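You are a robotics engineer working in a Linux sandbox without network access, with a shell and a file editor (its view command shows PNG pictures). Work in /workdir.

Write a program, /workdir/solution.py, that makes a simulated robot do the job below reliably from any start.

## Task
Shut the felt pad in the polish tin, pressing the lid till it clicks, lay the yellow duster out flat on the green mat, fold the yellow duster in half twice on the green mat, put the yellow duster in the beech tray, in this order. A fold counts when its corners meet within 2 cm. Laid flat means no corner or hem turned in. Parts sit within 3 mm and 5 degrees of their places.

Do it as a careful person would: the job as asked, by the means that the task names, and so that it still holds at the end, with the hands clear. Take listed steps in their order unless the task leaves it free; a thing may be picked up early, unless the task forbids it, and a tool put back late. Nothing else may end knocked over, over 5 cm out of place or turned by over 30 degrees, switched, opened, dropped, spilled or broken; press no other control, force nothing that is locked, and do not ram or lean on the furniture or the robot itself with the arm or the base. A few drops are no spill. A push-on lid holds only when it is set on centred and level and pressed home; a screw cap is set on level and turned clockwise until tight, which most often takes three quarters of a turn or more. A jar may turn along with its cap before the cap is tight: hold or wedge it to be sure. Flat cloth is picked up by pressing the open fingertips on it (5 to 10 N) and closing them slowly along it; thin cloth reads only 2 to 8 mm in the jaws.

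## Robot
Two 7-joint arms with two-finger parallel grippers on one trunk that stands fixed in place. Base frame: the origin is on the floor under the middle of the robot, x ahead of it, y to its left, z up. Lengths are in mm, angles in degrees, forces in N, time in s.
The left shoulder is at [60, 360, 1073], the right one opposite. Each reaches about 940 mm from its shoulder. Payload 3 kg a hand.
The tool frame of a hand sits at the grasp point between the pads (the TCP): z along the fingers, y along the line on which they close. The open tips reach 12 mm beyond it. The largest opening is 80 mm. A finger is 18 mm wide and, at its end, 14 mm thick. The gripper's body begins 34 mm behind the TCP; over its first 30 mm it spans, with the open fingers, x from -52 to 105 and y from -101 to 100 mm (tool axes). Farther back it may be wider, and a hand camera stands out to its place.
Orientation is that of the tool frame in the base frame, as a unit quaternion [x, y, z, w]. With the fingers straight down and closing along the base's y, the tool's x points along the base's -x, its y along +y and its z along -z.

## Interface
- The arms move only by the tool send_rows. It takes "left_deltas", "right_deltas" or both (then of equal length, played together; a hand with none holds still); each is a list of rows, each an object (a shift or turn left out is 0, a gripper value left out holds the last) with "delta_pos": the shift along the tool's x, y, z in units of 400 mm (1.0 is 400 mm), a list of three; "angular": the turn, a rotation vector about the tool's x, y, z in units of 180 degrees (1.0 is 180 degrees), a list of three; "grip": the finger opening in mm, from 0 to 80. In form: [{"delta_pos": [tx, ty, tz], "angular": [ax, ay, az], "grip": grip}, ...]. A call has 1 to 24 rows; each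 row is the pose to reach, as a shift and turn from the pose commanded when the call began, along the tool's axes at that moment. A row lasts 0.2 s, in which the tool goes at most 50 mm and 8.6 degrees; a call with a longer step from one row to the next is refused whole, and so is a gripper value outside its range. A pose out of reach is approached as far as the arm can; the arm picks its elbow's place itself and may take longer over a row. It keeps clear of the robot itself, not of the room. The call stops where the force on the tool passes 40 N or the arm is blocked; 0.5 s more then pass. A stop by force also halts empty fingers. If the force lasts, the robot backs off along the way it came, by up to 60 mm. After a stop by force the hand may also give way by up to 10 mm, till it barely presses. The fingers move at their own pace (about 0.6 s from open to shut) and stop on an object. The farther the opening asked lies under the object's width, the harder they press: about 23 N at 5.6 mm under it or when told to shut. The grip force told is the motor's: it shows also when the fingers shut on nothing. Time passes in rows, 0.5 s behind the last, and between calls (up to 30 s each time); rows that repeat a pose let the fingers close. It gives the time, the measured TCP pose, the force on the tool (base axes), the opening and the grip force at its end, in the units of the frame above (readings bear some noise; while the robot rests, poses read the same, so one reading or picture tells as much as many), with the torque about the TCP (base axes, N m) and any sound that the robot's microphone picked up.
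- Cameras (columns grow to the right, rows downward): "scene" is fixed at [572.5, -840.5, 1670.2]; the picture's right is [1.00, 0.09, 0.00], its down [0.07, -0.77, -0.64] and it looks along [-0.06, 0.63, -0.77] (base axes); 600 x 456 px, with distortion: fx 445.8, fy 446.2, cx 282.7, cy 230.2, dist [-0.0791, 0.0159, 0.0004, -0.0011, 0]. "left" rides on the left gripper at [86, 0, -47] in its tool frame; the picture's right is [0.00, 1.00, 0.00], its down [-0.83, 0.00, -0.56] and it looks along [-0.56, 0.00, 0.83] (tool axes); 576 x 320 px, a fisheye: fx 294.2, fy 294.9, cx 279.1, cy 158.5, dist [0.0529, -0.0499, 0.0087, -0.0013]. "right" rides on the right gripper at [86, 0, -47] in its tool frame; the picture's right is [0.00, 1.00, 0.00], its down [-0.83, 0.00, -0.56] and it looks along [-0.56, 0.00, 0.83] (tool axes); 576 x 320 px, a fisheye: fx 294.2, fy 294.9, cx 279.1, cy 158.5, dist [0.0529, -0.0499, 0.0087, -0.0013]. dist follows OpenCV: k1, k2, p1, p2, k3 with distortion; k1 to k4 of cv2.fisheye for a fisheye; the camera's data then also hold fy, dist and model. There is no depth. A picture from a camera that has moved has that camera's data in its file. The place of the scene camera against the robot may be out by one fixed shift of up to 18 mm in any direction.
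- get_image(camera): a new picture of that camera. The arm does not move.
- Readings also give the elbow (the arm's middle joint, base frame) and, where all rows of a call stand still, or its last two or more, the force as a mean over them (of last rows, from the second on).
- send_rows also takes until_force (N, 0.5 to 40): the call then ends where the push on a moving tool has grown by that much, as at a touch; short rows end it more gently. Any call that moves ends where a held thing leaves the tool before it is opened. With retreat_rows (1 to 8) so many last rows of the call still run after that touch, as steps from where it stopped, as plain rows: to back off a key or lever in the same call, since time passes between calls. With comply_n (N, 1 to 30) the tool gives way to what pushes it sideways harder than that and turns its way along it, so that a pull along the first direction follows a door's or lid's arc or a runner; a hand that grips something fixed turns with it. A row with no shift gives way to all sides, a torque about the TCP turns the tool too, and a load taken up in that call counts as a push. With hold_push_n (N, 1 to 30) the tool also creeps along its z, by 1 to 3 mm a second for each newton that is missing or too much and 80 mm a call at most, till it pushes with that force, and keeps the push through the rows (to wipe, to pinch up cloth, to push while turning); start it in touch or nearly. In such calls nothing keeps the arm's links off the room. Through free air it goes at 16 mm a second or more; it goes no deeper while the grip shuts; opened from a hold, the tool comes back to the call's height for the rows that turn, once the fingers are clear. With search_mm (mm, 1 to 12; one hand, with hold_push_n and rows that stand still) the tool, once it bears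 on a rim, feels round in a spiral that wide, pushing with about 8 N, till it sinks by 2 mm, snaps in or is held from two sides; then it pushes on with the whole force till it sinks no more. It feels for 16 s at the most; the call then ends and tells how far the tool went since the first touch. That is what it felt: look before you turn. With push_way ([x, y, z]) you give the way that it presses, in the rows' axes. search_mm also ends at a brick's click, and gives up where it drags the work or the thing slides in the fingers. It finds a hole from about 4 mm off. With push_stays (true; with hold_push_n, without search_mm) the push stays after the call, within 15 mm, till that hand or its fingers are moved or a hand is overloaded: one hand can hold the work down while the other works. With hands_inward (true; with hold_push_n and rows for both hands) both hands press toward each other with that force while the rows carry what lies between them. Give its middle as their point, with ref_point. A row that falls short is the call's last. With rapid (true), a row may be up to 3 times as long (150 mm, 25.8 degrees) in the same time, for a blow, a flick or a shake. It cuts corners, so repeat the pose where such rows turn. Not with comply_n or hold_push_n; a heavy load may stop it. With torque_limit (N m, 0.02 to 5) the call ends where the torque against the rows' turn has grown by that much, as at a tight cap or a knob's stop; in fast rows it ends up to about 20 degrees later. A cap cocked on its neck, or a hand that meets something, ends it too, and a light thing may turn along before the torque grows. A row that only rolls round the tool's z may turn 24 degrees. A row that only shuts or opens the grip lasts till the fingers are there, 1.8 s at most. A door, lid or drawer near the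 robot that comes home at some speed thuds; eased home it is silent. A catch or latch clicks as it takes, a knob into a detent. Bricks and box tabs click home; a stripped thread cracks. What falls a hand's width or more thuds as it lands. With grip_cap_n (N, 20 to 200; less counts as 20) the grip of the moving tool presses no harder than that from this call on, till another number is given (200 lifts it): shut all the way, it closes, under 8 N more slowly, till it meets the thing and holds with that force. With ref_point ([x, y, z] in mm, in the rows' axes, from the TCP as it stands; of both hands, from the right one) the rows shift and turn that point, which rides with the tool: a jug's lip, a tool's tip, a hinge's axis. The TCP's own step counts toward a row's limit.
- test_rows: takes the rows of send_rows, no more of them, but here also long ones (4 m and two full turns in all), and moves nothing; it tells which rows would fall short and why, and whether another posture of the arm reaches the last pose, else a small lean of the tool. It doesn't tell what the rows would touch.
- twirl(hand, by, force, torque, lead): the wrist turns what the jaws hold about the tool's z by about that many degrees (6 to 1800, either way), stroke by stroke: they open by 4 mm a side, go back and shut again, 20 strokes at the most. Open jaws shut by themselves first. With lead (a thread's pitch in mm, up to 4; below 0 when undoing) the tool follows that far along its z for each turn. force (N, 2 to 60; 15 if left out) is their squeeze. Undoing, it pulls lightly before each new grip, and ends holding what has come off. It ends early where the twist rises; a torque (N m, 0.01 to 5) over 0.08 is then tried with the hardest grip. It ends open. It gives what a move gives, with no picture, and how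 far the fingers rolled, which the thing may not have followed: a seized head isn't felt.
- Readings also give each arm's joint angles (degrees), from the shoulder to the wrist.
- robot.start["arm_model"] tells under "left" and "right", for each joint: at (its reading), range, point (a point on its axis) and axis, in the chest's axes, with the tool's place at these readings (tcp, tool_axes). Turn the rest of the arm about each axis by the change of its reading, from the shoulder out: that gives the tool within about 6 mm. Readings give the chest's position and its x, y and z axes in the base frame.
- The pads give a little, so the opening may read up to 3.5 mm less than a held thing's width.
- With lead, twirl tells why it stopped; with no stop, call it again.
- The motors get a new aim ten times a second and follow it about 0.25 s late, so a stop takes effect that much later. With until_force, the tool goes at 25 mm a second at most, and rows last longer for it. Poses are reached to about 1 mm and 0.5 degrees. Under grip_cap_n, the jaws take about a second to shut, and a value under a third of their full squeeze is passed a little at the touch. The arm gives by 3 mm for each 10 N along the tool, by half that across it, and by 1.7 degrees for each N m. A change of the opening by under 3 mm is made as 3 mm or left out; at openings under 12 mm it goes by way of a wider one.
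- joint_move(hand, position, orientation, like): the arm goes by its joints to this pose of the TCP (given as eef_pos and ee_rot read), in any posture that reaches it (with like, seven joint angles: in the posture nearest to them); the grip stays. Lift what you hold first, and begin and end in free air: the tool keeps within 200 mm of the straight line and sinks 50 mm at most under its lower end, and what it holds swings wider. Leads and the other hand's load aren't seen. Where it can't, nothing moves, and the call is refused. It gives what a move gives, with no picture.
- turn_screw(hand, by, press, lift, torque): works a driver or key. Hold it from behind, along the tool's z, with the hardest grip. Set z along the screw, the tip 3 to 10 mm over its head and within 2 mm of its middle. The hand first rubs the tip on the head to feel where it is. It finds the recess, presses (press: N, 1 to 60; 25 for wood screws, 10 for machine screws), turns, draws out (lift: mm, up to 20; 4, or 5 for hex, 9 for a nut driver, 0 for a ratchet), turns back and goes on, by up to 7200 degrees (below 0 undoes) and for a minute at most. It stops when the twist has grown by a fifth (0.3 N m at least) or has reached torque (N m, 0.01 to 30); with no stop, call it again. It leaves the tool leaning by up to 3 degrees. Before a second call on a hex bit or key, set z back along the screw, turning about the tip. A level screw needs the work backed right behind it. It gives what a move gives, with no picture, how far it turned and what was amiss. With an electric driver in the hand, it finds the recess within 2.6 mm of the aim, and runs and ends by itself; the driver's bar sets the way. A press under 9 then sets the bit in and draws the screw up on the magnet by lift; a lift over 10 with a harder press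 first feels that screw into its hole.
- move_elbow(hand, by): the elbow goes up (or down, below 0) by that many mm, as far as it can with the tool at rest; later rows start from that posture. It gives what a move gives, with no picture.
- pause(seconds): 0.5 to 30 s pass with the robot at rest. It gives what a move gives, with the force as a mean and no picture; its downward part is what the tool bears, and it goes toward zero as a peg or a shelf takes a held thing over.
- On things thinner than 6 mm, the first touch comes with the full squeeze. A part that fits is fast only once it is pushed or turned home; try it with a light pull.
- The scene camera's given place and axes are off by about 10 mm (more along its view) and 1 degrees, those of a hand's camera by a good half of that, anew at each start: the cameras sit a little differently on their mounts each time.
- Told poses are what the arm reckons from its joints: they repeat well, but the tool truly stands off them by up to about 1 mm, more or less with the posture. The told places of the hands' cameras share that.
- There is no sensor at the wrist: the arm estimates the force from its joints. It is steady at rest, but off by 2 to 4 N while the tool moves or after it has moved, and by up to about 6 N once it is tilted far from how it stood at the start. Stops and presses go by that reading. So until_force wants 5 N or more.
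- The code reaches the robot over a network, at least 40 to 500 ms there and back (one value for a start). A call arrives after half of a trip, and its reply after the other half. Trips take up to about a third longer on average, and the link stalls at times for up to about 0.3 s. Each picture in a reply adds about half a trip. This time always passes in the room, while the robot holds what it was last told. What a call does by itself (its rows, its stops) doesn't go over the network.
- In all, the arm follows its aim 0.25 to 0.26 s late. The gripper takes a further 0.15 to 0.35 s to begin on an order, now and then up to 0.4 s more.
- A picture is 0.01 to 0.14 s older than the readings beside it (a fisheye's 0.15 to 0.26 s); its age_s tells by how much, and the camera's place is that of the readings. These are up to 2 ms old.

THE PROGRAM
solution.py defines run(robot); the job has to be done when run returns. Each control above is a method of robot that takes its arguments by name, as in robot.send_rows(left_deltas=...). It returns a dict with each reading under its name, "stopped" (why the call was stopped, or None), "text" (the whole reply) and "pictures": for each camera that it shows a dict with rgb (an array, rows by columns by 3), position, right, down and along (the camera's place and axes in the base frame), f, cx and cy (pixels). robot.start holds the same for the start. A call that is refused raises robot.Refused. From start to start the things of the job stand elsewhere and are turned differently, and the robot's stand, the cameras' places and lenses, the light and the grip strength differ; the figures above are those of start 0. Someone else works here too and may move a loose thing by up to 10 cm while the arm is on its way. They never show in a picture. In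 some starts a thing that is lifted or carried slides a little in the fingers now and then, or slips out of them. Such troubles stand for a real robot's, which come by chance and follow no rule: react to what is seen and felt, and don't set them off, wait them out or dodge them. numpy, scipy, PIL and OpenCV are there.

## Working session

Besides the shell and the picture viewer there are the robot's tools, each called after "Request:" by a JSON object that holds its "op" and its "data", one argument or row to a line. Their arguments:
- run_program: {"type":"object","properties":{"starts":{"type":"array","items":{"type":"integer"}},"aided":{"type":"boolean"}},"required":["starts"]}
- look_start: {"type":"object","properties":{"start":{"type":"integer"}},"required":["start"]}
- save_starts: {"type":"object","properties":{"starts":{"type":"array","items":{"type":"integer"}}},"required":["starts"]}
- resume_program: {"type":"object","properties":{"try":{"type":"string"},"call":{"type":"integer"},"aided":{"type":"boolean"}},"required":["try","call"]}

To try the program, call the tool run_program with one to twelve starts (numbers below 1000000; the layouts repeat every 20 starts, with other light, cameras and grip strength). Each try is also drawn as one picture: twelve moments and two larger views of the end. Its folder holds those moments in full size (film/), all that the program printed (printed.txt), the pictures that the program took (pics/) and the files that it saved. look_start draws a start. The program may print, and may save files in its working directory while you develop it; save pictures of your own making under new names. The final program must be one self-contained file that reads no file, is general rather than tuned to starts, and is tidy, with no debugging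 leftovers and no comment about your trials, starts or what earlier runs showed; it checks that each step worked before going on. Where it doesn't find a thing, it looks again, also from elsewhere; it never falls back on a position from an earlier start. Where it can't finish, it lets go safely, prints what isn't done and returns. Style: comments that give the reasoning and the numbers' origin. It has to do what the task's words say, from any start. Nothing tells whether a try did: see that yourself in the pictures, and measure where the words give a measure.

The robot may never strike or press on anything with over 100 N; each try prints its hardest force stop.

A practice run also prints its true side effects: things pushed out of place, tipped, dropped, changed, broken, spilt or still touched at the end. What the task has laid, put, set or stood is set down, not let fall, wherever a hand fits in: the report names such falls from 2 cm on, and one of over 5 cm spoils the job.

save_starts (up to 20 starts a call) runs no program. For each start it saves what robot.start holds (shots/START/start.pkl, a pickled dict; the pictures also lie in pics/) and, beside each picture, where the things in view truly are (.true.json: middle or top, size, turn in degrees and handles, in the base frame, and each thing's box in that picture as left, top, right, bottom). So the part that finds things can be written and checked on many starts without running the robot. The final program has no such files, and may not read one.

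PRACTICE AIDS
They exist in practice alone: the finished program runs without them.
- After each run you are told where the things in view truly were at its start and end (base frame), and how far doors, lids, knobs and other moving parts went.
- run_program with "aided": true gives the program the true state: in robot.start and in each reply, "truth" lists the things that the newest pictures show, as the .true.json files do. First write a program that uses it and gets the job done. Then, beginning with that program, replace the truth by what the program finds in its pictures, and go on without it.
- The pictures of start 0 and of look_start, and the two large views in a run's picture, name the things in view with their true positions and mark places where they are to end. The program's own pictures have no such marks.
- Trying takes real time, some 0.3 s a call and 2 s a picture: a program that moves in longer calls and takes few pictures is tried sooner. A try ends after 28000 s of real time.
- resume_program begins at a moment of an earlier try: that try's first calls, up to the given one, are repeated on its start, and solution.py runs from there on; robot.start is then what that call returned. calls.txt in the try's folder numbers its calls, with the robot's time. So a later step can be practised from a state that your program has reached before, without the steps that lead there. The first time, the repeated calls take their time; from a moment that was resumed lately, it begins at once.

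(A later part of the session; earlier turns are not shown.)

Request:
{"op": "run_program", "data": {
  "starts": [240,241,243,245,248,250,252,253,255,256,258,259],
  "aided": true
}}

```text
start 240: the program ran to its end; ended at 801 s after 505 calls; force stops 0; side effects: none; picture: runs/051_start240/film.png
truly, at the start (base frame, mm): polish tin middle [829.0, -361.0, 760.0], turned -110.0 degrees; felt pad middle [713.0, -320.0, 749.0], turned -162.0 degrees; red tin lid middle [707.0, -504.0, 748.0], turned 170.0 degrees; yellow duster middle [519.0, 266.0, 761.0], its own corners [[399.0, 205.0, 761.0], [348.0, 266.0, 761.0], [641.0, 329.0, 749.0], [691.0, 262.0, 761.0]], 37% lying open; green mat top [538.0, -50.0, 740.0], turned -90.0 degrees; beech tray top [441.0, -396.0, 746.0], turned -89.0 degrees; polished walnut board middle [527.0, 191.0, 750.0], turned -87.0 degrees; raised ash panel middle [563.0, 435.0, 808.0], turned -90.0 degrees; raised ash panel middle [633.0, 435.0, 808.0], turned -90.0 degrees; beech tray middle [441.0, -396.0, 753.0], turned -89.0 degrees; oak end rail middle [418.0, 410.0, 750.0], turned -91.0 degrees
truly, at the end (base frame, mm): polish tin middle [835.0, -363.0, 760.0], turned -109.0 degrees; red tin lid middle [835.0, -363.0, 778.0], turned 174.0 degrees; yellow duster middle [366.0, 8.0, 745.0], its own corners [[285.0, -61.0, 729.0], [284.0, -52.0, 722.0], [315.0, -75.0, 742.0], [316.0, -71.0, 741.0]], 29% lying open; green mat top [538.0, -50.0, 740.0], turned -90.0 degrees; beech tray top [441.0, -396.0, 746.0], turned -89.0 degrees; polished walnut board middle [527.0, 192.0, 750.0], turned -87.0 degrees; raised ash panel middle [563.0, 435.0, 808.0], turned -90.0 degrees; oak end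 rail middle [418.0, 410.0, 750.0], turned -91.0 degrees; raised ash panel middle [633.0, 435.0, 808.0], turned -90.0 degrees; beech tray middle [441.0, -396.0, 753.0], turned -89.0 degrees; oak double grooved rail middle [418.0, 480.0, 750.0], turned -88.0 degrees
Stopped: all layers of the duster could not be hooked. Not done: put it in the tray, put back what was moved aside.

start 241: the program ran to its end; ended at 626 s after 335 calls; force stops 0; side effects: none; picture: runs/051_start241/film.png
truly, at the start (base frame, mm): polish tin middle [684.0, -245.0, 760.0], turned 18.0 degrees; felt pad middle [670.0, -433.0, 749.0], turned -178.0 degrees; red tin lid middle [686.0, -353.0, 748.0], turned 117.0 degrees; yellow duster middle [523.0, 222.0, 765.0], its own corners [[390.0, 195.0, 761.0], [358.0, 269.0, 761.0], [658.0, 252.0, 774.0], [687.0, 171.0, 761.0]], 37% lying open; green mat top [488.0, 0.0, 740.0], turned -90.0 degrees; beech tray top [422.0, -323.0, 746.0], turned -76.0 degrees; polished walnut board middle [523.0, 222.0, 750.0], turned -103.0 degrees; beech tray middle [422.0, -323.0, 753.0], turned -76.0 degrees; raised ash panel middle [513.0, 485.0, 808.0], turned -90.0 degrees; raised ash panel middle [583.0, 485.0, 808.0], turned -90.0 degrees; oak end rail middle [368.0, 460.0, 750.0], turned -91.0 degrees
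truly, at the end (base frame, mm): polish tin middle [686.0, -243.0, 760.0], turned 18.0 degrees; red tin lid middle [686.0, -243.0, 778.0], turned 117.0 degrees; yellow duster middle [419.0, -325.0, 751.0], its own corners [[363.0, -410.0, 754.0], [353.0, -412.0, 750.0], [369.0, -413.0, 748.0], [372.0, -411.0, 747.0]], 26% lying open; green mat top [488.0, 0.0, 740.0], turned -90.0 degrees; beech tray top [422.0, -324.0, 746.0], turned -76.0 degrees; polished walnut board middle [522.0, 248.0, 750.0], turned -97.0 degrees; raised ash panel middle [513.0, 485.0, 808.0], turned -90.0 degrees; beech tray middle [422.0, -324.0, 753.0], turned -76.0 degrees; raised ash panel middle [583.0, 485.0, 808.0], turned -90.0 degrees; oak end rail middle [368.0, 460.0, 750.0], turned -91.0 degrees; oak double grooved rail middle [368.0, 530.0, 750.0], turned -88.0 degrees
Done.

start 243: the program ran to its end; ended at 555 s after 352 calls; force stops 0; side effects: none; picture: runs/051_start243/film.png
truly, at the start (base frame, mm): polish tin middle [797.0, -227.0, 760.0], turned -96.0 degrees; felt pad middle [684.0, -434.0, 749.0], turned 109.0 degrees; red tin lid middle [732.0, -544.0, 748.0], turned -136.0 degrees; yellow duster middle [570.0, 139.0, 765.0], its own corners [[476.0, 42.0, 761.0], [407.0, 86.0, 761.0], [665.0, 239.0, 774.0], [735.0, 188.0, 761.0]], 38% lying open; green mat top [538.0, -100.0, 740.0], turned -90.0 degrees; beech tray top [509.0, -421.0, 746.0], turned -93.0 degrees; polished walnut board middle [570.0, 139.0, 750.0], turned -69.0 degrees; beech tray middle [509.0, -421.0, 753.0], turned -93.0 degrees; raised ash panel middle [633.0, 385.0, 808.0], turned -90.0 degrees; raised ash panel middle [563.0, 385.0, 808.0], turned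 -90.0 degrees; oak end rail middle [418.0, 360.0, 750.0], turned -91.0 degrees
truly, at the end (base frame, mm): polish tin middle [800.0, -226.0, 760.0], turned -97.0 degrees; red tin lid middle [800.0, -226.0, 778.0], turned -142.0 degrees; yellow duster middle [511.0, -420.0, 751.0], its own corners [[433.0, -490.0, 750.0], [431.0, -491.0, 747.0], [445.0, -498.0, 749.0], [447.0, -493.0, 747.0]], 27% lying open; green mat top [538.0, -100.0, 740.0], turned -90.0 degrees; beech tray top [510.0, -422.0, 746.0], turned -93.0 degrees; polished walnut board middle [569.0, 166.0, 750.0], turned -76.0 degrees; raised ash panel middle [563.0, 385.0, 808.0], turned -90.0 degrees; oak end rail middle [418.0, 360.0, 750.0], turned -91.0 degrees; raised ash panel middle [633.0, 385.0, 808.0], turned -90.0 degrees; beech tray middle [510.0, -422.0, 753.0], turned -93.0 degrees; oak double grooved rail middle [418.0, 430.0, 750.0], turned -88.0 degrees
Trying again: a move was stopped (stopped in row 4 (right hand): the held thing left the tool; the commanded pose is now the measured one).
Done.

start 245: the program ran to its end; ended at 520 s after 343 calls; force stops 0; side effects: none; picture: runs/051_start245/film.png
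truly, at the start (base frame, mm): polish tin middle [670.0, -219.0, 760.0], turned 33.0 degrees; felt pad middle [609.0, -334.0, 749.0], turned -135.0 degrees; red tin lid middle [762.0, -253.0, 748.0], turned 176.0 degrees; yellow duster middle [522.0, 335.0, 763.0], its own corners [[397.0, 284.0, 761.0], [358.0, 348.0, 741.0], [649.0, 390.0, 774.0], [693.0, 316.0, 761.0]], 37% lying open; green mat top [538.0, 50.0, 740.0], turned -90.0 degrees; beech tray top [443.0, -268.0, 746.0], turned -88.0 degrees; polished walnut board middle [588.0, 302.0, 750.0], turned -75.0 degrees; beech tray middle [443.0, -268.0, 753.0], turned -88.0 degrees; raised ash panel middle [563.0, 535.0, 808.0], turned -90.0 degrees; oak end rail middle [418.0, 510.0, 750.0], turned -91.0 degrees; raised ash panel middle [633.0, 535.0, 808.0], turned -90.0 degrees
truly, at the end (base frame, mm): polish tin middle [672.0, -219.0, 760.0], turned 33.0 degrees; red tin lid middle [672.0, -219.0, 778.0], turned 180.0 degrees; yellow duster middle [443.0, -268.0, 751.0], its own corners [[371.0, -342.0, 751.0], [369.0, -344.0, 749.0], [376.0, -346.0, 749.0], [378.0, -343.0, 747.0]], 26% lying open; green mat top [538.0, 50.0, 740.0], turned -90.0 degrees; beech tray top [444.0, -268.0, 746.0], turned -88.0 degrees; polished walnut board middle [587.0, 313.0, 750.0], turned -78.0 degrees; raised ash panel middle [563.0, 535.0, 808.0], turned -90.0 degrees; beech tray middle [444.0, -268.0, 753.0], turned -88.0 degrees; oak end rail middle [418.0, 510.0, 750.0], turned -91.0 degrees; raised ash panel middle [633.0, 535.0, 808.0], turned -90.0 degrees; oak double grooved rail middle [418.0, 580.0, 750.0], turned -88.0 degrees
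Done.

start 248: the program ran to its end; ended at 539 s after 330 calls; force stops 0; side effects: none; picture: runs/051_start248/film.png
truly, at the start (base frame, mm): polish tin middle [658.0, -255.0, 760.0], turned 92.0 degrees; felt pad middle [835.0, -171.0, 749.0], turned -136.0 degrees; red tin lid middle [684.0, -372.0, 748.0], turned 119.0 degrees; yellow duster middle [528.0, 341.0, 765.0], its own corners [[409.0, 275.0, 761.0], [357.0, 336.0, 760.0], [648.0, 410.0, 774.0], [700.0, 341.0, 761.0]], 37% lying open; green mat top [538.0, 50.0, 740.0], turned -90.0 degrees; beech tray top [474.0, -224.0, 746.0], turned -101.0 degrees; beech tray middle [474.0, -224.0, 753.0], turned -101.0 degrees; polished walnut board middle [559.0, 340.0, 750.0], turned -97.0 degrees; raised ash panel middle [563.0, 535.0, 808.0], turned -90.0 degrees; raised ash panel middle [633.0, 535.0, 808.0], turned -90.0 degrees; oak end rail middle [418.0, 510.0, 750.0], turned -91.0 degrees
truly, at the end (base frame, mm): polish tin middle [660.0, -255.0, 760.0], turned 91.0 degrees; red tin lid middle [660.0, -255.0, 778.0], turned 116.0 degrees; yellow duster middle [466.0, -225.0, 752.0], its own corners [[387.0, -290.0, 748.0], [385.0, -288.0, 747.0], [401.0, -288.0, 748.0], [403.0, -287.0, 747.0]], 25% lying open; green mat top [538.0, 50.0, 740.0], turned -90.0 degrees; beech tray top [474.0, -226.0, 746.0], turned -101.0 degrees; polished walnut board middle [559.0, 340.0, 750.0], turned -97.0 degrees; raised ash panel middle [563.0, 535.0, 808.0], turned -90.0 degrees; oak end rail middle [418.0, 510.0, 750.0], turned -91.0 degrees; raised ash panel middle [633.0, 535.0, 808.0], turned -90.0 degrees; beech tray middle [474.0, -226.0, 753.0], turned -101.0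 degrees; oak double grooved rail middle [418.0, 580.0, 750.0], turned -88.0 degrees
Done.

start 250: the program ran to its end; ended at 643 s after 418 calls; force stops 0; side effects: none; picture: runs/051_start250/film.png
truly, at the start (base frame, mm): polish tin middle [582.0, -373.0, 760.0], turned -51.0 degrees; felt pad middle [704.0, -296.0, 749.0], turned -123.0 degrees; red tin lid middle [756.0, -383.0, 748.0], turned 90.0 degrees; yellow duster middle [467.0, 292.0, 764.0], its own corners [[344.0, 233.0, 761.0], [296.0, 299.0, 759.0], [591.0, 354.0, 770.0], [639.0, 282.0, 761.0]], 37% lying open; green mat top [488.0, 0.0, 740.0], turned -90.0 degrees; beech tray top [407.0, -306.0, 746.0], turned -89.0 degrees; beech tray middle [407.0, -306.0, 753.0], turned -89.0 degrees; polished walnut board middle [490.0, 244.0, 750.0], turned -93.0 degrees; raised ash panel middle [583.0, 485.0, 808.0], turned -90.0 degrees; raised ash panel middle [513.0, 485.0, 808.0], turned -90.0 degrees
truly, at the end (base frame, mm): polish tin middle [583.0, -374.0, 760.0], turned -51.0 degrees; red tin lid middle [583.0, -374.0, 778.0], turned 91.0 degrees; yellow duster middle [411.0, -304.0, 751.0], its own corners [[336.0, -386.0, 748.0], [335.0, -383.0, 747.0], [347.0, -388.0, 747.0], [420.0, -274.0, 747.0]], 27% lying open; green mat top [488.0, 0.0, 740.0], turned -90.0 degrees; beech tray top [407.0, -307.0, 746.0], turned -89.0 degrees; polished walnut board middle [490.0, 244.0, 750.0], turned -93.0 degrees; raised ash panel middle [513.0, 485.0, 808.0], turned -90.0 degrees; beech tray middle [407.0, -307.0, 753.0], turned -89.0 degrees; raised ash panel middle [583.0, 485.0, 808.0], turned -90.0 degrees; oak end rail middle [368.0, 460.0, 750.0],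 turned -91.0 degrees; oak double grooved rail middle [368.0, 530.0, 750.0], turned -88.0 degrees
Done.

start 252: the program ran to its end; ended at 481 s after 328 calls; force stops 0; side effects: none; picture: runs/051_start252/film.png
truly, at the start (base frame, mm): polish tin middle [669.0, -341.0, 760.0], turned -66.0 degrees; felt pad middle [711.0, -244.0, 749.0], turned 4.0 degrees; red tin lid middle [874.0, -262.0, 748.0], turned 30.0 degrees; yellow duster middle [575.0, 294.0, 764.0], its own corners [[454.0, 234.0, 761.0], [405.0, 297.0, 760.0], [698.0, 359.0, 764.0], [747.0, 288.0, 761.0]], 38% lying open; green mat top [588.0, 0.0, 740.0], turned -90.0 degrees; beech tray top [491.0, -263.0, 746.0], turned -92.0 degrees; polished walnut board middle [594.0, 248.0, 750.0], turned -95.0 degrees; beech tray middle [491.0, -263.0, 753.0], turned -92.0 degrees; raised ash panel middle [613.0, 485.0, 808.0], turned -90.0 degrees; raised ash panel middle [683.0, 485.0, 808.0], turned -90.0 degrees; oak end rail middle [468.0, 460.0, 750.0], turned -91.0 degrees; oak double grooved rail middle [468.0, 530.0, 750.0], turned -88.0 degrees
truly, at the end (base frame, mm): polish tin middle [670.0, -342.0, 760.0], turned -67.0 degrees; red tin lid middle [670.0, -342.0, 778.0], turned 25.0 degrees; yellow duster middle [477.0, -263.0, 754.0], its own corners [[407.0, -332.0, 772.0], [403.0, -330.0, 771.0], [410.0, -332.0, 769.0], [408.0, -324.0, 762.0]], 25% lying open; green mat top [588.0, 0.0, 740.0], turned -90.0 degrees; beech tray top [490.0, -264.0, 746.0], turned -92.0 degrees; polished walnut board middle [594.0, 248.0, 750.0], turned -95.0 degrees; oak end rail middle [468.0, 460.0, 750.0], turned -91.0 degrees; raised ash panel middle [613.0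, 485.0, 808.0], turned -90.0 degrees; beech tray middle [490.0, -264.0, 753.0], turned -92.0 degrees; raised ash panel middle [683.0, 485.0, 808.0], turned -90.0 degrees; oak double grooved rail middle [468.0, 530.0, 750.0], turned -88.0 degrees; oak end rail middle [468.0, 600.0, 750.0], turned -85.0 degrees
Done.

start 253: the program ran to its end; ended at 512 s after 351 calls; force stops 0; side effects: none; picture: runs/051_start253/film.png
truly, at the start (base frame, mm): polish tin middle [580.0, -451.0, 760.0], turned 165.0 degrees; felt pad middle [788.0, -270.0, 749.0], turned -94.0 degrees; red tin lid middle [877.0, -367.0, 748.0], turned -45.0 degrees; yellow duster middle [579.0, 232.0, 765.0], its own corners [[457.0, 171.0, 761.0], [408.0, 235.0, 761.0], [702.0, 295.0, 774.0], [750.0, 225.0, 758.0]], 37% lying open; green mat top [588.0, -50.0, 740.0], turned -90.0 degrees; beech tray top [590.0, -268.0, 746.0], turned -90.0 degrees; beech tray middle [590.0, -268.0, 753.0], turned -90.0 degrees; polished walnut board middle [553.0, 267.0, 750.0], turned -90.0 degrees; raised ash panel middle [613.0, 435.0, 808.0], turned -90.0 degrees; raised ash panel middle [683.0, 435.0, 808.0], turned -90.0 degrees; oak end rail middle [468.0, 410.0, 750.0], turned -91.0 degrees
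truly, at the end (base frame, mm): polish tin middle [581.0, -450.0, 760.0], turned 165.0 degrees; red tin lid middle [581.0, -450.0, 778.0], turned -44.0 degrees; yellow duster middle [589.0, -269.0, 751.0], its own corners [[515.0, -346.0, 751.0], [510.0, -346.0, 749.0], [522.0, -342.0, 748.0], [523.0, -340.0, 747.0]], 27% lying open; green mat top [588.0, -50.0, 740.0], turned -90.0 degrees; beech tray top [588.0, -269.0, 746.0], turned -90.0 degrees; polished walnut board middle [553.0, 267.0, 750.0], turned -90.0 degrees; raised ash panel middle [613.0, 435.0, 808.0], turned -90.0 degrees; oak end rail middle [468.0, 410.0, 750.0], turned -91.0 degrees; raised ash panel middle [683.0, 435.0, 808.0], turned -90.0 degrees; oak double grooved rail middle [468.0, 480.0, 750.0], turned -88.0 degrees; beech tray middle [588.0, -269.0, 753.0], turned -90.0 degrees; oak end rail middle [468.0, 550.0, 750.0], turned -85.0 degrees
Done.

start 255: the program ran to its end; ended at 623 s after 401 calls; force stops 0; side effects: none; picture: runs/051_start255/film.png
truly, at the start (base frame, mm): polish tin middle [742.0, -420.0, 760.0], turned 54.0 degrees; felt pad middle [679.0, -532.0, 749.0], turned -67.0 degrees; red tin lid middle [745.0, -297.0, 748.0], turned -9.0 degrees; yellow duster middle [474.0, 195.0, 761.0], its own corners [[357.0, 127.0, 761.0], [303.0, 185.0, 761.0], [591.0, 265.0, 748.0], [645.0, 203.0, 760.0]], 37% lying open; green mat top [488.0, -100.0, 740.0], turned -90.0 degrees; beech tray top [456.0, -313.0, 746.0], turned -101.0 degrees; polished walnut board middle [459.0, 125.0, 750.0], turned -84.0 degrees; beech tray middle [456.0, -313.0, 753.0], turned -101.0 degrees; raised ash panel middle [513.0, 385.0, 808.0], turned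 -90.0 degrees; raised ash panel middle [583.0, 385.0, 808.0], turned -90.0 degrees; oak end rail middle [368.0, 360.0, 750.0], turned -91.0 degrees
truly, at the end (base frame, mm): polish tin middle [745.0, -420.0, 760.0], turned 55.0 degrees; red tin lid middle [745.0, -420.0, 778.0], turned -7.0 degrees; yellow duster middle [458.0, -315.0, 751.0], its own corners [[372.0, -374.0, 752.0], [365.0, -370.0, 748.0], [380.0, -378.0, 748.0], [380.0, -377.0, 747.0]], 27% lying open; green mat top [488.0, -100.0, 740.0], turned -90.0 degrees; beech tray top [457.0, -314.0, 746.0], turned -101.0 degrees; polished walnut board middle [462.0, 141.0, 750.0], turned -87.0 degrees; raised ash panel middle [513.0, 385.0, 808.0], turned -90.0 degrees; raised ash panel middle [583.0, 385.0, 808.0], turned -90.0 degrees; oak end rail middle [368.0, 360.0, 750.0], turned -91.0 degrees; beech tray middle [457.0, -314.0, 753.0], turned -101.0 degrees; oak double grooved rail middle [368.0, 430.0, 750.0], turned -88.0 degrees; oak end rail middle [368.0, 500.0, 750.0], turned -85.0 degrees
Done.

start 256: the program ran to its end; ended at 645 s after 343 calls; force stops 0; side effects: none; picture: runs/051_start256/film.png
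truly, at the start (base frame, mm): polish tin middle [648.0, -215.0, 760.0], turned -13.0 degrees; felt pad middle [780.0, -264.0, 749.0], turned -86.0 degrees; red tin lid middle [673.0, -340.0, 748.0], turned -44.0 degrees; yellow duster middle [518.0, 285.0, 759.0], its own corners [[402.0, 223.0, 741.0], [348.0, 291.0, 741.0], [641.0, 346.0, 773.0], [689.0, 275.0, 761.0]], 37% lying open; green mat top [538.0, 0.0, 740.0], turned -90.0 degrees; beech tray top [455.0, -246.0, 746.0], turned -99.0 degrees; polished walnut board middle [659.0, 307.0, 750.0], turned -94.0 degrees; beech tray middle [455.0, -246.0, 753.0], turned -99.0 degrees; raised ash panel middle [633.0, 485.0, 808.0], turned -90.0 degrees; raised ash panel middle [563.0, 485.0, 808.0], turned -90.0 degrees; oak end rail middle [418.0, 460.0, 750.0], turned -91.0 degrees
truly, at the end (base frame, mm): polish tin middle [647.0, -215.0, 760.0], turned -12.0 degrees; red tin lid middle [647.0, -215.0, 778.0], turned -39.0 degrees; yellow duster middle [456.0, -248.0, 751.0], its own corners [[369.0, -300.0, 753.0], [364.0, -300.0, 751.0], [369.0, -308.0, 749.0], [372.0, -304.0, 747.0]], 27% lying open; green mat top [538.0, 0.0, 740.0], turned -90.0 degrees; beech tray top [456.0, -245.0, 746.0], turned -99.0 degrees; raised ash panel middle [563.0, 485.0, 808.0], turned -90.0 degrees; polished walnut board middle [659.0, 307.0, 750.0], turned -94.0 degrees; oak end rail middle [418.0, 460.0, 750.0], turned -91.0 degrees; raised ash panel middle [633.0, 485.0, 808.0], turned -90.0 degrees; beech tray middle [456.0, -245.0, 753.0], turned -99.0 degrees; oak double grooved rail middle [418.0, 530.0, 750.0], turned -88.0 degrees; oak end rail middle [418.0, 600.0, 750.0], turned -85.0 degrees
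Done.

start 258: the program ran to its end; ended at 531 s after 340 calls; force stops 0; side effects: none; picture: runs/051_start258/film.png
truly, at the start (base frame, mm): polish tin middle [766.0, -279.0, 760.0], turned -110.0 degrees; felt pad middle [866.0, -290.0, 749.0], turned 103.0 degrees; red tin lid middle [770.0, -467.0, 748.0], turned -6.0 degrees; yellow duster middle [572.0, 242.0, 764.0], its own corners [[452.0, 181.0, 761.0], [408.0, 244.0, 743.0], [694.0, 308.0, 773.0], [744.0, 237.0, 761.0]], 37% lying open; green mat top [588.0, -50.0, 740.0], turned -90.0 degrees; beech tray top [537.0, -312.0, 746.0], turned -89.0 degrees; polished walnut board middle [618.0, 251.0, 750.0], turned -80.0 degrees; raised ash panel middle [683.0, 435.0, 808.0], turned -90.0 degrees; raised ash panel middle [613.0, 435.0, 808.0], turned -90.0 degrees; oak end rail middle [468.0, 410.0, 750.0], turned -91.0 degrees
truly, at the end (base frame, mm): polish tin middle [769.0, -278.0, 760.0], turned -110.0 degrees; red tin lid middle [769.0, -278.0, 778.0], turned -11.0 degrees; yellow duster middle [537.0, -314.0, 751.0], its own corners [[465.0, -395.0, 752.0], [462.0, -395.0, 749.0], [476.0, -391.0, 748.0], [477.0, -387.0, 747.0]], 26% lying open; green mat top [588.0, -50.0, 740.0], turned -90.0 degrees; beech tray top [537.0, -314.0, 746.0], turned -89.0 degrees; polished walnut board middle [618.0, 251.0, 750.0], turned -80.0 degrees; oak end rail middle [468.0, 410.0, 750.0], turned -91.0 degrees; raised ash panel middle [613.0, 435.0, 808.0], turned -90.0 degrees; beech tray middle [537.0, -314.0, 753.0], turned -89.0 degrees; raised ash panel middle [683.0, 435.0, 808.0], turned -90.0 degrees; oak double grooved rail middle [468.0, 480.0, 750.0], turned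 -88.0 degrees; oak end rail middle [468.0, 550.0, 750.0], turned -85.0 degrees
Done.

start 259: the program ran to its end; ended at 534 s after 331 calls; force stops 0; side effects: none; picture: runs/051_start259/film.png
truly, at the start (base frame, mm): polish tin middle [762.0, -146.0, 760.0], turned -77.0 degrees; felt pad middle [617.0, -244.0, 749.0], turned 105.0 degrees; red tin lid middle [609.0, -365.0, 748.0], turned -1.0 degrees; yellow duster middle [522.0, 332.0, 764.0], its own corners [[398.0, 279.0, 761.0], [357.0, 342.0, 741.0], [648.0, 390.0, 773.0], [694.0, 317.0, 761.0]], 36% lying open; green mat top [538.0, 50.0, 740.0], turned -90.0 degrees; beech tray top [443.0, -187.0, 746.0], turned -94.0 degrees; polished walnut board middle [586.0, 320.0, 750.0], turned -105.0 degrees; beech tray middle [443.0, -187.0, 753.0], turned -94.0 degrees; raised ash panel middle [563.0, 535.0, 808.0], turned -90.0 degrees; raised ash panel middle [633.0, 535.0, 808.0], turned -90.0 degrees; oak end rail middle [418.0, 510.0, 750.0], turned -91.0 degrees; oak double grooved rail middle [418.0, 580.0, 750.0], turned -88.0 degrees
truly, at the end (base frame, mm): polish tin middle [764.0, -144.0, 760.0], turned -78.0 degrees; red tin lid middle [764.0, -144.0, 778.0], turned -5.0 degrees; yellow duster middle [443.0, -185.0, 751.0], its own corners [[364.0, -256.0, 751.0], [360.0, -253.0, 747.0], [373.0, -258.0, 749.0], [375.0, -254.0, 747.0]], 27% lying open; green mat top [538.0, 50.0, 740.0], turned -90.0 degrees; beech tray top [443.0, -186.0, 746.0], turned -94.0 degrees; polished walnut board middle [586.0, 320.0, 750.0], turned -105.0 degrees; raised ash panel middle [563.0, 535.0, 808.0], turned -90.0 degrees; oak end rail middle [418.0, 510.0, 750.0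], turned -91.0 degrees; raised ash panel middle [633.0, 535.0, 808.0], turned -90.0 degrees; beech tray middle [443.0, -186.0, 753.0], turned -94.0 degrees; oak double grooved rail middle [418.0, 580.0, 750.0], turned -88.0 degrees; oak end rail middle [418.0, 650.0, 750.0], turned -85.0 degrees
Done.
```

```bash
cd /workdir; python dev/rep.py 051 | cut -c1-260; cat dev/rep.py; cat dev/top.py
```

```text
240  p31flat[236,368,390,0.84] p32flat[240,347,420,0.84] p33flat[243,397,407,0.9] p34flat[253,389,435,0.98] p35flat[247,394,413,0.92] p36flat[266,397,435,0.98] p37flat[273,417,417,0.95] p38flat[286,416,435,0.99] p39flat[296,435,423,0.98] p40flat[252,394,416,0.
      Stopped: all layers of the duster could not be hooked. [put it in the tray]
241  p33flat[229,371,389,0.81] p34flat[266,399,419,0.92] p35flat[296,438,417,0.98] p36flat[304,433,436,1.0] p37flat[304,433,436,1.0] p38h[3,3] p39h[3,2] p40h[3,3] hook[2.7, 2.5] hook[2.7, 2.5] p43Q16 p44Q16 p47Q16 hook[4.2, 4.8] hook[4.2, 4.8] p48Q19 
      Done.
243  p35flat[227,365,392,0.78] p36flat[290,413,433,0.97] p37flat[303,439,431,1.0] p38flat[303,439,431,1.0] p39h[3,5] p40h[2,5] p41h[2,6] p42h[2,5] hook[2.8, 2.5] hook[2.8, 2.5] p45Q18 p46Q18 p49Q18 hook[4.3, 4.0] hook[4.3, 4.0] p50Q17 
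      Trying again: a move was stopped (stopped in row 4 (right hand): the held thing left the tool; the commanded pose is now the measured one). | Done.
245  p33flat[212,368,376,0.75] p34flat[204,384,390,0.81] p35flat[300,438,421,0.97] p36flat[306,434,436,1.0] p37flat[306,434,436,1.0] p38h[4,2] p39h[3,2] p40h[3,2] p41h[4,3] hook[2.8, 2.4] hook[2.8, 2.4] p44Q11 p45Q10 p48Q10 hook[4.4, 4.6] hook[4.4, 4.6] p49Q9 
      Done.
248  p33flat[215,355,390,0.76] p34flat[280,400,420,0.91] p35flat[297,439,417,0.98] p36flat[305,435,435,1.0] p37flat[305,435,435,1.0] p38h[4,5] p39h[4,5] p40h[4,4] hook[2.7, 2.7] hook[2.7, 2.7] p43Q17 p44Q16 p47Q16 hook[4.2, 3.8] hook[4.2, 3.8] p48Q18 
      Done.
250  p33flat[226,368,390,0.8] p34flat[265,391,419,0.89] p35flat[298,438,422,1.0] p36flat[305,435,434,1.0] p37flat[305,435,434,1.0] p38h[4,4] p39h[4,4] p40h[4,4] p41h[4,4] hook[2.7, 2.3] hook[2.7, 2.3] p44Q20 p45Q18 p48Q19 hook[5.7, 3.4] hook[5.7, 3.4] p49Q18 p
      Done.
252  p34flat[237,382,377,0.77] p35flat[300,420,436,0.99] p36flat[308,439,433,1.0] p37flat[308,439,433,1.0] p38h[6,7] p39h[6,6] p40h[6,6] hook[2.6, 2.6] hook[2.6, 2.6] p43Q13 p44Q13 p47Q14 hook[5.5, 4.4] hook[5.5, 4.4] p48Q9 
      Done.
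253  p34flat[232,373,405,0.79] p35flat[295,416,435,0.97] p36flat[305,438,431,1.0] p37flat[306,436,436,1.0] p38flat[306,436,436,1.0] p39h[4,3] p40h[3,3] p41h[4,4] p42h[4,3] hook[2.6, 2.6] hook[2.6, 2.6] p45Q15 p46Q16 p49Q15 hook[4.8, 4.5] hook[4.8, 4.5] p50Q15 
      Done.
255  p33flat[218,371,376,0.76] p34flat[206,348,381,0.72] p35flat[202,402,337,0.72] p36flat[211,374,382,0.77] p37flat[211,374,382,0.77] p38flat[256,435,359,0.85] p39flat[275,409,416,0.92] p40flat[286,438,404,0.93] p41flat[305,433,436,0.99] p42flat[305,433,436,0
      Done.
256  p34flat[217,382,377,0.79] p35flat[295,410,436,0.96] p36flat[305,439,431,1.0] p37flat[307,436,437,1.0] p38flat[307,436,437,1.0] p39h[5,4] p40h[5,4] p41h[5,3] p42h[5,4] hook[2.7, 2.3] hook[2.7, 2.3] p45Q12 p46Q11 p49Q12 hook[4.6, 4.9] hook[4.6, 4.9] p50Q9 
      Done.
258  p33flat[214,380,376,0.76] p34flat[225,391,406,0.86] p35flat[303,439,429,1.0] p36flat[307,436,438,1.0] p37flat[307,436,438,1.0] p38h[4,3] p39h[4,2] p40h[3,3] p41h[4,4] hook[2.7, 2.7] hook[2.7, 2.7] p44Q19 p45Q18 p48Q18 hook[4.7, 3.9] hook[4.7, 3.9] p49Q17 
      Done.
259  p33flat[235,376,396,0.8] p34flat[297,414,438,0.97] p35flat[305,438,431,1.0] p36flat[305,438,431,1.0] p37h[2,4] p38h[2,4] p39h[2,4] p40h[1,5] hook[2.9, 2.9] hook[2.9, 2.9] p43Q13 p44Q13 p47Q13 hook[4.3, 4.3] hook[4.3, 4.3] p48Q15 
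      Done.
"""python dev/rep.py RUN : short report on each try of a run from the shim's log"""
import sys,glob,re,os,numpy as np
run=sys.argv[1]
for d in sorted(glob.glob(f'/workdir/runs/{run}_start*'),key=lambda d:int(d.split('start')[-1])):
    L=open(d+'/log.txt').read().split('\n') if os.path.exists(d+'/log.txt') else []
    out=[]
    for l in L:
        m=re.match(r'#(\d+) PIC (p\d+)_(\S+) \w+ \((\[\[.*\]\]), ([\d.]+), ([\d.]+)\)',l)
        if m and 'see_duster' in m.group(3):
            c=np.array(eval(m.group(4)),float)[:,:2]; t=m.group(3).split('-')[0]; o=float(m.group(5))
            D=lambda i,j:np.linalg.norm(c[i]-c[j])
            if t in('lay_flat','smooth','fold_once'): out.append(f'{m.group(2)}flat[{min(D(i,(i+1)%4) for i in range(4)):.0f},{D(0,2):.0f},{D(1,3):.0f},{o}]')
            elif t in('fold_twice','bring_to_edge','turn_duster','take_hems') and o>.42: out.append(f'{m.group(2)}h[{min(D(0,1),D(0,3)):.0f},{min(D(2,3),D(2,1)):.0f}]')
            elif t in('see_packet','put_in_tray','bring_to_edge','turn_duster','take_hems'): out.append(f'{m.group(2)}Q{max(D(i,j) for i in range(4) for j in range(i)):.0f}')
        if '/hook' in l and 'grip_cap_n' in l: out.append('hook'+str(re.findall(r' o([\d.]+)',l)).replace("'",''))
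        if 'short by' in l and 'survey' not in l and sum('SHORT' in o for o in out)<4: out.append('SHORT'+l.split()[0]+l.split()[2])
    pr=open(d+'/printed.txt').read().strip().replace('\n',' | ')
    print(d.split('start')[-1].ljust(4),' '.join(out),'\n     ',re.sub(r'Not done: ([^,.]*).*',r'[\1]',pr)[:400])
"""python dev/top.py RUN s:n ... : top views of pictures around the duster with true corners and the edge"""
exec(open('/workdir/dev/ld.py').read())
ims=[]; run=sys.argv[1]
for a in sys.argv[2:]:
    s,n=map(int,a.split(':')); pic,tr=picn(run,s,n); st=state(run,s,n); d=tr['yellow duster']; c=np.array(d['own_corners']); m=np.array(d['centre'])
    g=plane(m,200,BENCH+4,1.0); im=np.nan_to_num(pic.colour(g)); im=np.ascontiguousarray((im*(190/np.percentile(im,85))).clip(0,255))
    px=lambda p:(int(p[0]-m[0]+200),int(p[1]-m[1]+200))
    for i,p in enumerate(c): cv2.circle(im,px(p),2,((255,0,0),(0,0,255),(255,0,255),(0,0,0))[i],-1)
    cv2.line(im,px([st['edge'],m[1]-200]),px([st['edge'],m[1]+200]),(255,255,255),1)
    im=np.ascontiguousarray(im[::-1]); cv2.putText(im,a,(5,15),0,.5,(255,0,0),1); ims.append(im)
sheet(ims,4)
```

```bash
cd /workdir; for s in 240 250 252; do echo == $s; grep PIC runs/051_start$s/log.txt | sed -n '20,80p' | cut -c1-170; done
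```

```text
== 240
#72 PIC p20_try_pad-close_look right ([[399, 205, 761], [348, 266, 761], [641, 329, 749], [691, 262, 761]], 0.37, 781.0)
#76 PIC p21_approach-close_look right ([[399, 205, 761], [348, 266, 761], [641, 329, 749], [691, 262, 761]], 0.37, 781.0)
#85 PIC p22_approach-close_look right ([[399, 205, 761], [348, 266, 761], [641, 329, 749], [691, 262, 761]], 0.37, 781.0)
#97 PIC p23_try_lid-close_look right ([[399, 205, 761], [348, 266, 761], [641, 329, 749], [691, 262, 761]], 0.37, 781.0)
#100 PIC p24_make_room-see_board left ([[399, 205, 761], [348, 266, 761], [641, 329, 749], [691, 262, 761]], 0.37, 781.0)
#104 PIC p25_make_room-see_tray right ([[399, 205, 761], [348, 266, 761], [641, 329, 749], [691, 262, 761]], 0.37, 781.0)
#107 PIC p26_fetch_duster-see_board left ([[399, 205, 761], [348, 266, 761], [641, 329, 749], [691, 262, 761]], 0.37, 781.0)
#110 PIC p27_fetch_duster-see_duster left ([[399, 205, 761], [348, 266, 761], [641, 329, 749], [691, 262, 761]], 0.37, 781.0)
#122 PIC p28_fetch_duster-see_duster left ([[412, -141, 741], [367, -81, 741], [664, -40, 750], [709, -92, 741]], 0.39, 758.0)
#125 PIC p29_push_board-see_board left ([[412, -141, 741], [367, -81, 741], [664, -40, 750], [709, -92, 741]], 0.39, 758.0)
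#138 PIC p30_fetch_duster-see_duster left ([[369, 58, 741], [435, 93, 741], [430, -207, 750], [372, -244, 741]], 0.4, 758.0)
#152 PIC p31_smooth-see_duster left ([[425, 55, 741], [661, 60, 741], [652, -235, 741], [414, -242, 741]], 0.84, 771.0)
#163 PIC p32_smooth-see_duster left ([[433, 66, 741], [704, 76, 741], [636, -216, 741], [396, -210, 741]], 0.84, 769.0)
#173 PIC p33_smooth-see_duster left ([[392, 67, 741], [684, 79, 748], [664, -222, 741], [421, -232, 741]], 0.9, 765.0)
#184 PIC p34_smooth-see_duster left ([[391, 80, 741], [696, 77, 748], [638, -220, 741], [385, -227, 741]], 0.98, 762.0)
#194 PIC p35_smooth-see_duster left ([[391, 68, 741], [687, 80, 745], [665, -215, 741], [419, -234, 741]], 0.92, 761.0)
#205 PIC p36_smooth-see_duster left ([[390, 80, 741], [694, 79, 747], [650, -220, 741], [384, -226, 741]], 0.98, 758.0)
#216 PIC p37_smooth-see_duster left ([[388, 72, 741], [685, 84, 745], [686, -219, 741], [413, -232, 741]], 0.95, 755.0)
#228 PIC p38_smooth-see_duster left ([[390, 82, 741], [694, 80, 747], [670, -226, 741], [384, -225, 741]], 0.99, 756.0)
#238 PIC p39_smooth-see_duster left ([[386, 77, 741], [689, 79, 747], [698, -226, 741], [402, -232, 741]], 0.98, 753.0)
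#251 PIC p40_smooth-see_duster left ([[387, 74, 741], [693, 71, 747], [687, -181, 741], [413, -236, 741]], 0.91, 761.0)
#262 PIC p41_smooth-see_duster left ([[385, 78, 741], [687, 67, 747], [690, -234, 741], [389, -230, 741]], 0.99, 751.0)
#265 PIC p42_fold_once-see_duster left ([[385, 78, 741], [687, 67, 747], [690, -234, 741], [389, -230, 741]], 0.99, 751.0)
#278 PIC p43_fold_twice-see_duster left ([[594, 82, 741], [591, 77, 749], [594, -232, 742], [594, -230, 741]], 0.51, 757.0)
#288 PIC p44_turn_duster-see_duster left ([[362, 81, 741], [367, 79, 748], [676, 77, 742], [673, 77, 741]], 0.51, 756.0)
#297 PIC p45_take_hems-see_duster left ([[286, 80, 740], [291, 78, 748], [599, 80, 742], [597, 81, 741]], 0.51, 756.0)
#315 PIC p46_take_hems-hook left ([[388, 77, 856], [388, 74, 859], [592, 87, 741], [593, 84, 741]], 0.37, 859.0)
#317 PIC p47_take_hems-hook right ([[388, 77, 856], [388, 74, 859], [592, 87, 741], [593, 84, 741]], 0.37, 859.0)
#325 PIC p48_see_packet-see_duster left ([[616, 78, 746], [619, 79, 741], [582, 94, 741], [583, 89, 741]], 0.29, 767.0)
#339 PIC p49_turn_duster-see_duster left ([[345, -56, 745], [342, -56, 741], [377, -75, 741], [376, -70, 741]], 0.28, 768.0)
#342 PIC p50_slide_tray-see_tray right ([[345, -56, 745], [342, -56, 741], [377, -75, 741], [376, -70, 741]], 0.28, 768.0)
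#353 PIC p51_slide_tray-see_tray right ([[345, -56, 745], [342, -56, 741], [377, -75, 741], [376, -70, 741]], 0.28, 768.0)
#362 PIC p52_take_hems-see_duster left ([[284, -58, 740], [282, -58, 735], [316, -77, 741], [315, -72, 741]], 0.28, 768.0)
#385 PIC p53_take_hems-see_duster left ([[277, -56, 730], [286, -53, 720], [306, -76, 741], [306, -70, 741]], 0.28, 768.0)
#393 PIC p54_take_hems-see_duster left ([[278, -54, 732], [287, -52, 722], [308, -74, 741], [308, -69, 741]], 0.28, 768.0)
#415 PIC p55_take_hems-see_duster left ([[283, -53, 723], [291, -47, 713], [303, -72, 742], [304, -67, 741]], 0.28, 768.0)
#423 PIC p56_take_hems-see_duster left ([[285, -57, 730], [285, -51, 722], [312, -74, 741], [313, -69, 741]], 0.29, 768.0)
#445 PIC p57_take_hems-see_duster left ([[285, -56, 723], [286, -48, 715], [306, -72, 742], [308, -68, 741]], 0.28, 769.0)
#453 PIC p58_take_hems-see_duster left ([[285, -57, 727], [284, -49, 720], [310, -72, 742], [312, -68, 741]], 0.28, 768.0)
#461 PIC p59_take_hems-see_duster left ([[287, -60, 731], [285, -53, 725], [316, -74, 742], [317, -70, 741]], 0.28, 768.0)
#482 PIC p60_take_hems-see_duster left ([[285, -58, 725], [286, -49, 717], [311, -73, 742], [313, -69, 741]], 0.29, 769.0)
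#490 PIC p61_take_hems-see_duster left ([[285, -61, 729], [284, -52, 722], [315, -75, 742], [316, -71, 741]], 0.29, 769.0)
#495 PIC p62_slide_tray-see_tray right ([[285, -61, 729], [284, -52, 722], [315, -75, 742], [316, -71, 741]], 0.29, 769.0)
#505 PIC p63_slide_tray-see_tray right ([[285, -61, 729], [284, -52, 722], [315, -75, 742], [316, -71, 741]], 0.29, 769.0)
== 250
#72 PIC p20_try_pad-close_look right ([[344, 233, 761], [296, 299, 759], [591, 354, 770], [639, 282, 761]], 0.37, 781.0)
#76 PIC p21_approach-close_look right ([[344, 233, 761], [296, 299, 759], [591, 354, 770], [639, 282, 761]], 0.37, 781.0)
#86 PIC p22_approach-close_look right ([[344, 233, 761], [296, 299, 759], [591, 354, 770], [639, 282, 761]], 0.37, 781.0)
#96 PIC p23_try_lid-close_look right ([[344, 233, 761], [296, 299, 759], [591, 354, 770], [639, 282, 761]], 0.37, 781.0)
#99 PIC p24_make_room-see_board left ([[344, 233, 761], [296, 299, 759], [591, 354, 770], [639, 282, 761]], 0.37, 781.0)
#103 PIC p25_make_room-see_tray right ([[344, 233, 761], [296, 299, 759], [591, 354, 770], [639, 282, 761]], 0.37, 781.0)
#106 PIC p26_slide_tray-see_tray right ([[344, 233, 761], [296, 299, 759], [591, 354, 770], [639, 282, 761]], 0.37, 781.0)
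#116 PIC p27_slide_tray-see_tray right ([[344, 233, 761], [296, 299, 759], [591, 354, 770], [639, 282, 761]], 0.37, 781.0)
#119 PIC p28_fetch_duster-see_board left ([[344, 233, 761], [296, 299, 759], [591, 354, 770], [639, 282, 761]], 0.37, 781.0)
#122 PIC p29_fetch_duster-see_duster left ([[344, 233, 761], [296, 299, 759], [591, 354, 770], [639, 282, 761]], 0.37, 781.0)
#134 PIC p30_fetch_duster-see_duster left ([[361, -93, 741], [316, -38, 741], [611, 9, 749], [658, -45, 741]], 0.38, 760.0)
#137 PIC p31_push_board-see_board left ([[361, -93, 741], [316, -38, 741], [611, 9, 749], [658, -45, 741]], 0.38, 760.0)
#146 PIC p32_fetch_duster-see_duster left ([[317, 109, 741], [377, 146, 741], [378, -154, 750], [319, -193, 741]], 0.4, 760.0)
#160 PIC p33_smooth-see_duster left ([[375, 106, 741], [610, 116, 741], [597, -188, 741], [371, -192, 741]], 0.8, 776.0)
#171 PIC p34_smooth-see_duster left ([[383, 122, 741], [648, 126, 741], [634, -178, 741], [344, -163, 741]], 0.89, 755.0)
#181 PIC p35_smooth-see_duster left ([[336, 131, 741], [634, 130, 752], [645, -180, 741], [340, -173, 741]], 1.0, 752.0)
#192 PIC p36_smooth-see_duster left ([[338, 131, 741], [643, 129, 747], [639, -183, 741], [333, -175, 741]], 1.0, 747.0)
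#195 PIC p37_fold_once-see_duster left ([[338, 131, 741], [643, 129, 747], [639, -183, 741], [333, -175, 741]], 1.0, 747.0)
#208 PIC p38_fold_twice-see_duster left ([[539, 132, 741], [543, 130, 750], [540, -181, 743], [539, -177, 741]], 0.53, 757.0)
#218 PIC p39_turn_duster-see_duster left ([[309, 83, 741], [311, 87, 750], [622, 88, 743], [618, 88, 741]], 0.51, 757.0)
#226 PIC p40_take_hems-see_duster left ([[236, 84, 738], [237, 88, 747], [548, 91, 743], [544, 90, 741]], 0.52, 757.0)
#234 PIC p41_take_hems-see_duster left ([[239, 85, 740], [241, 89, 749], [552, 90, 743], [548, 89, 741]], 0.51, 757.0)
#252 PIC p42_take_hems-hook left ([[338, 83, 854], [338, 87, 858], [544, 96, 743], [542, 93, 741]], 0.36, 858.0)
#254 PIC p43_take_hems-hook right ([[338, 83, 854], [338, 87, 858], [544, 96, 743], [542, 93, 741]], 0.36, 858.0)
#262 PIC p44_see_packet-see_duster left ([[550, 87, 748], [553, 92, 742], [536, 98, 743], [533, 95, 741]], 0.27, 771.0)
#275 PIC p45_turn_duster-see_duster left ([[300, -51, 748], [297, -55, 741], [313, -62, 743], [315, -59, 741]], 0.27, 765.0)
#279 PIC p46_slide_tray-see_tray right ([[300, -51, 748], [297, -55, 741], [313, -62, 743], [315, -59, 741]], 0.27, 765.0)
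#290 PIC p47_slide_tray-see_tray right ([[300, -51, 748], [297, -55, 741], [313, -62, 743], [315, -59, 741]], 0.27, 765.0)
#299 PIC p48_take_hems-see_duster left ([[236, -46, 748], [233, -50, 741], [249, -57, 743], [252, -54, 741]], 0.27, 765.0)
#321 PIC p49_take_hems-see_duster left ([[235, -47, 745], [234, -49, 739], [249, -56, 743], [252, -52, 741]], 0.26, 765.0)
#329 PIC p50_take_hems-see_duster left ([[233, -50, 745], [232, -52, 739], [247, -58, 743], [250, -55, 741]], 0.26, 765.0)
#350 PIC p51_take_hems-see_duster left ([[235, -50, 744], [233, -50, 737], [248, -57, 743], [251, -53, 741]], 0.26, 765.0)
#358 PIC p52_take_hems-see_duster left ([[234, -52, 743], [232, -51, 737], [247, -59, 743], [250, -54, 741]], 0.26, 765.0)
#381 PIC p53_take_hems-see_duster left ([[234, -53, 744], [233, -51, 736], [246, -58, 743], [249, -54, 741]], 0.26, 765.0)
#405 PIC p54_see_packet-see_duster right ([[429, -288, 748], [429, -285, 747], [440, -290, 747], [515, -179, 747]], 0.27, 774.0)
#408 PIC p55_slide_tray-see_tray right ([[429, -288, 748], [429, -285, 747], [440, -290, 747], [515, -179, 747]], 0.27, 774.0)
#418 PIC p56_slide_tray-see_tray right ([[336, -386, 748], [335, -383, 747], [347, -388, 747], [420, -274, 747]], 0.27, 773.0)
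== 252
#71 PIC p20_put_pad_in_tin-try_pad right ([[454, 234, 761], [405, 297, 760], [698, 359, 764], [747, 288, 761]], 0.38, 780.0)
#76 PIC p21_try_pad-close_look right ([[454, 234, 761], [405, 297, 760], [698, 359, 764], [747, 288, 761]], 0.38, 780.0)
#80 PIC p22_approach-close_look right ([[454, 234, 761], [405, 297, 760], [698, 359, 764], [747, 288, 761]], 0.38, 780.0)
#88 PIC p23_approach-close_look right ([[454, 234, 761], [405, 297, 760], [698, 359, 764], [747, 288, 761]], 0.38, 780.0)
#100 PIC p24_try_lid-close_look right ([[454, 234, 761], [405, 297, 760], [698, 359, 764], [747, 288, 761]], 0.38, 780.0)
#103 PIC p25_make_room-see_board left ([[454, 234, 761], [405, 297, 760], [698, 359, 764], [747, 288, 761]], 0.38, 780.0)
#107 PIC p26_make_room-see_tray right ([[454, 234, 761], [405, 297, 760], [698, 359, 764], [747, 288, 761]], 0.38, 780.0)
#110 PIC p27_slide_tray-see_tray right ([[454, 234, 761], [405, 297, 760], [698, 359, 764], [747, 288, 761]], 0.38, 780.0)
#120 PIC p28_slide_tray-see_tray right ([[454, 234, 761], [405, 297, 760], [698, 359, 764], [747, 288, 761]], 0.38, 780.0)
#123 PIC p29_fetch_duster-see_board left ([[454, 234, 761], [405, 297, 760], [698, 359, 764], [747, 288, 761]], 0.38, 780.0)
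#126 PIC p30_fetch_duster-see_duster left ([[454, 234, 761], [405, 297, 760], [698, 359, 764], [747, 288, 761]], 0.38, 780.0)
#138 PIC p31_fetch_duster-see_duster left ([[461, -107, 741], [416, -47, 741], [711, 3, 751], [758, -54, 741]], 0.37, 760.0)
#141 PIC p32_push_board-see_board left ([[461, -107, 741], [416, -47, 741], [711, 3, 751], [758, -54, 741]], 0.37, 760.0)
#152 PIC p33_fetch_duster-see_duster left ([[417, 105, 741], [484, 139, 741], [481, -160, 750], [418, -197, 741]], 0.39, 760.0)
#167 PIC p34_smooth-see_duster left ([[475, 121, 741], [711, 97, 741], [691, -194, 741], [452, -177, 741]], 0.77, 767.0)
#178 PIC p35_smooth-see_duster left ([[441, 120, 741], [742, 131, 741], [739, -176, 741], [436, -180, 741]], 0.99, 749.0)
#189 PIC p36_smooth-see_duster left ([[434, 127, 741], [743, 127, 741], [746, -182, 741], [438, -181, 741]], 1.0, 747.0)
#192 PIC p37_fold_once-see_duster left ([[434, 127, 741], [743, 127, 741], [746, -182, 741], [438, -181, 741]], 1.0, 747.0)
#205 PIC p38_fold_twice-see_duster left ([[637, 133, 741], [641, 129, 743], [647, -181, 742], [642, -176, 741]], 0.53, 757.0)
#216 PIC p39_turn_duster-see_duster left ([[408, 89, 741], [412, 94, 743], [722, 92, 742], [717, 88, 741]], 0.51, 757.0)
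#225 PIC p40_take_hems-see_duster left ([[335, 89, 740], [339, 94, 743], [648, 94, 742], [643, 90, 741]], 0.52, 757.0)
#242 PIC p41_take_hems-hook left ([[437, 88, 854], [438, 92, 856], [642, 98, 742], [639, 93, 741]], 0.37, 856.0)
#244 PIC p42_take_hems-hook right ([[437, 88, 854], [438, 92, 856], [642, 98, 742], [639, 93, 741]], 0.37, 856.0)
#252 PIC p43_see_packet-see_duster left ([[644, 95, 745], [645, 99, 742], [635, 102, 742], [632, 96, 741]], 0.26, 774.0)
#265 PIC p44_turn_duster-see_duster left ([[399, -55, 744], [397, -59, 742], [407, -62, 742], [410, -57, 741]], 0.26, 766.0)
#269 PIC p45_slide_tray-see_tray right ([[399, -55, 744], [397, -59, 742], [407, -62, 742], [410, -57, 741]], 0.26, 766.0)
#281 PIC p46_slide_tray-see_tray right ([[399, -55, 744], [397, -59, 742], [407, -62, 742], [410, -57, 741]], 0.26, 766.0)
#290 PIC p47_take_hems-see_duster left ([[334, -48, 744], [332, -51, 742], [342, -54, 742], [346, -49, 741]], 0.26, 766.0)
#314 PIC p48_see_packet-see_duster right ([[421, -282, 772], [417, -280, 771], [424, -282, 769], [421, -273, 762]], 0.25, 772.0)
#317 PIC p49_slide_tray-see_tray right ([[421, -282, 772], [417, -280, 771], [424, -282, 769], [421, -273, 762]], 0.25, 772.0)
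#328 PIC p50_slide_tray-see_tray right ([[407, -332, 772], [403, -330, 771], [410, -332, 769], [408, -324, 762]], 0.25, 772.0)
```

```bash
cd /workdir; python dev/top.py 051 240:31 240:41 240:43 240:45 240:48 240:52 240:53 240:61 250:36 250:44 250:48 250:54; cp viz/a.png viz/b.png; python dev/top.py 051 252:43 252:47 252:48 252:50 241:43 241:48 243:45 243:50 248:43 248:48 258:44 258:49
```

```text
(no output)
```

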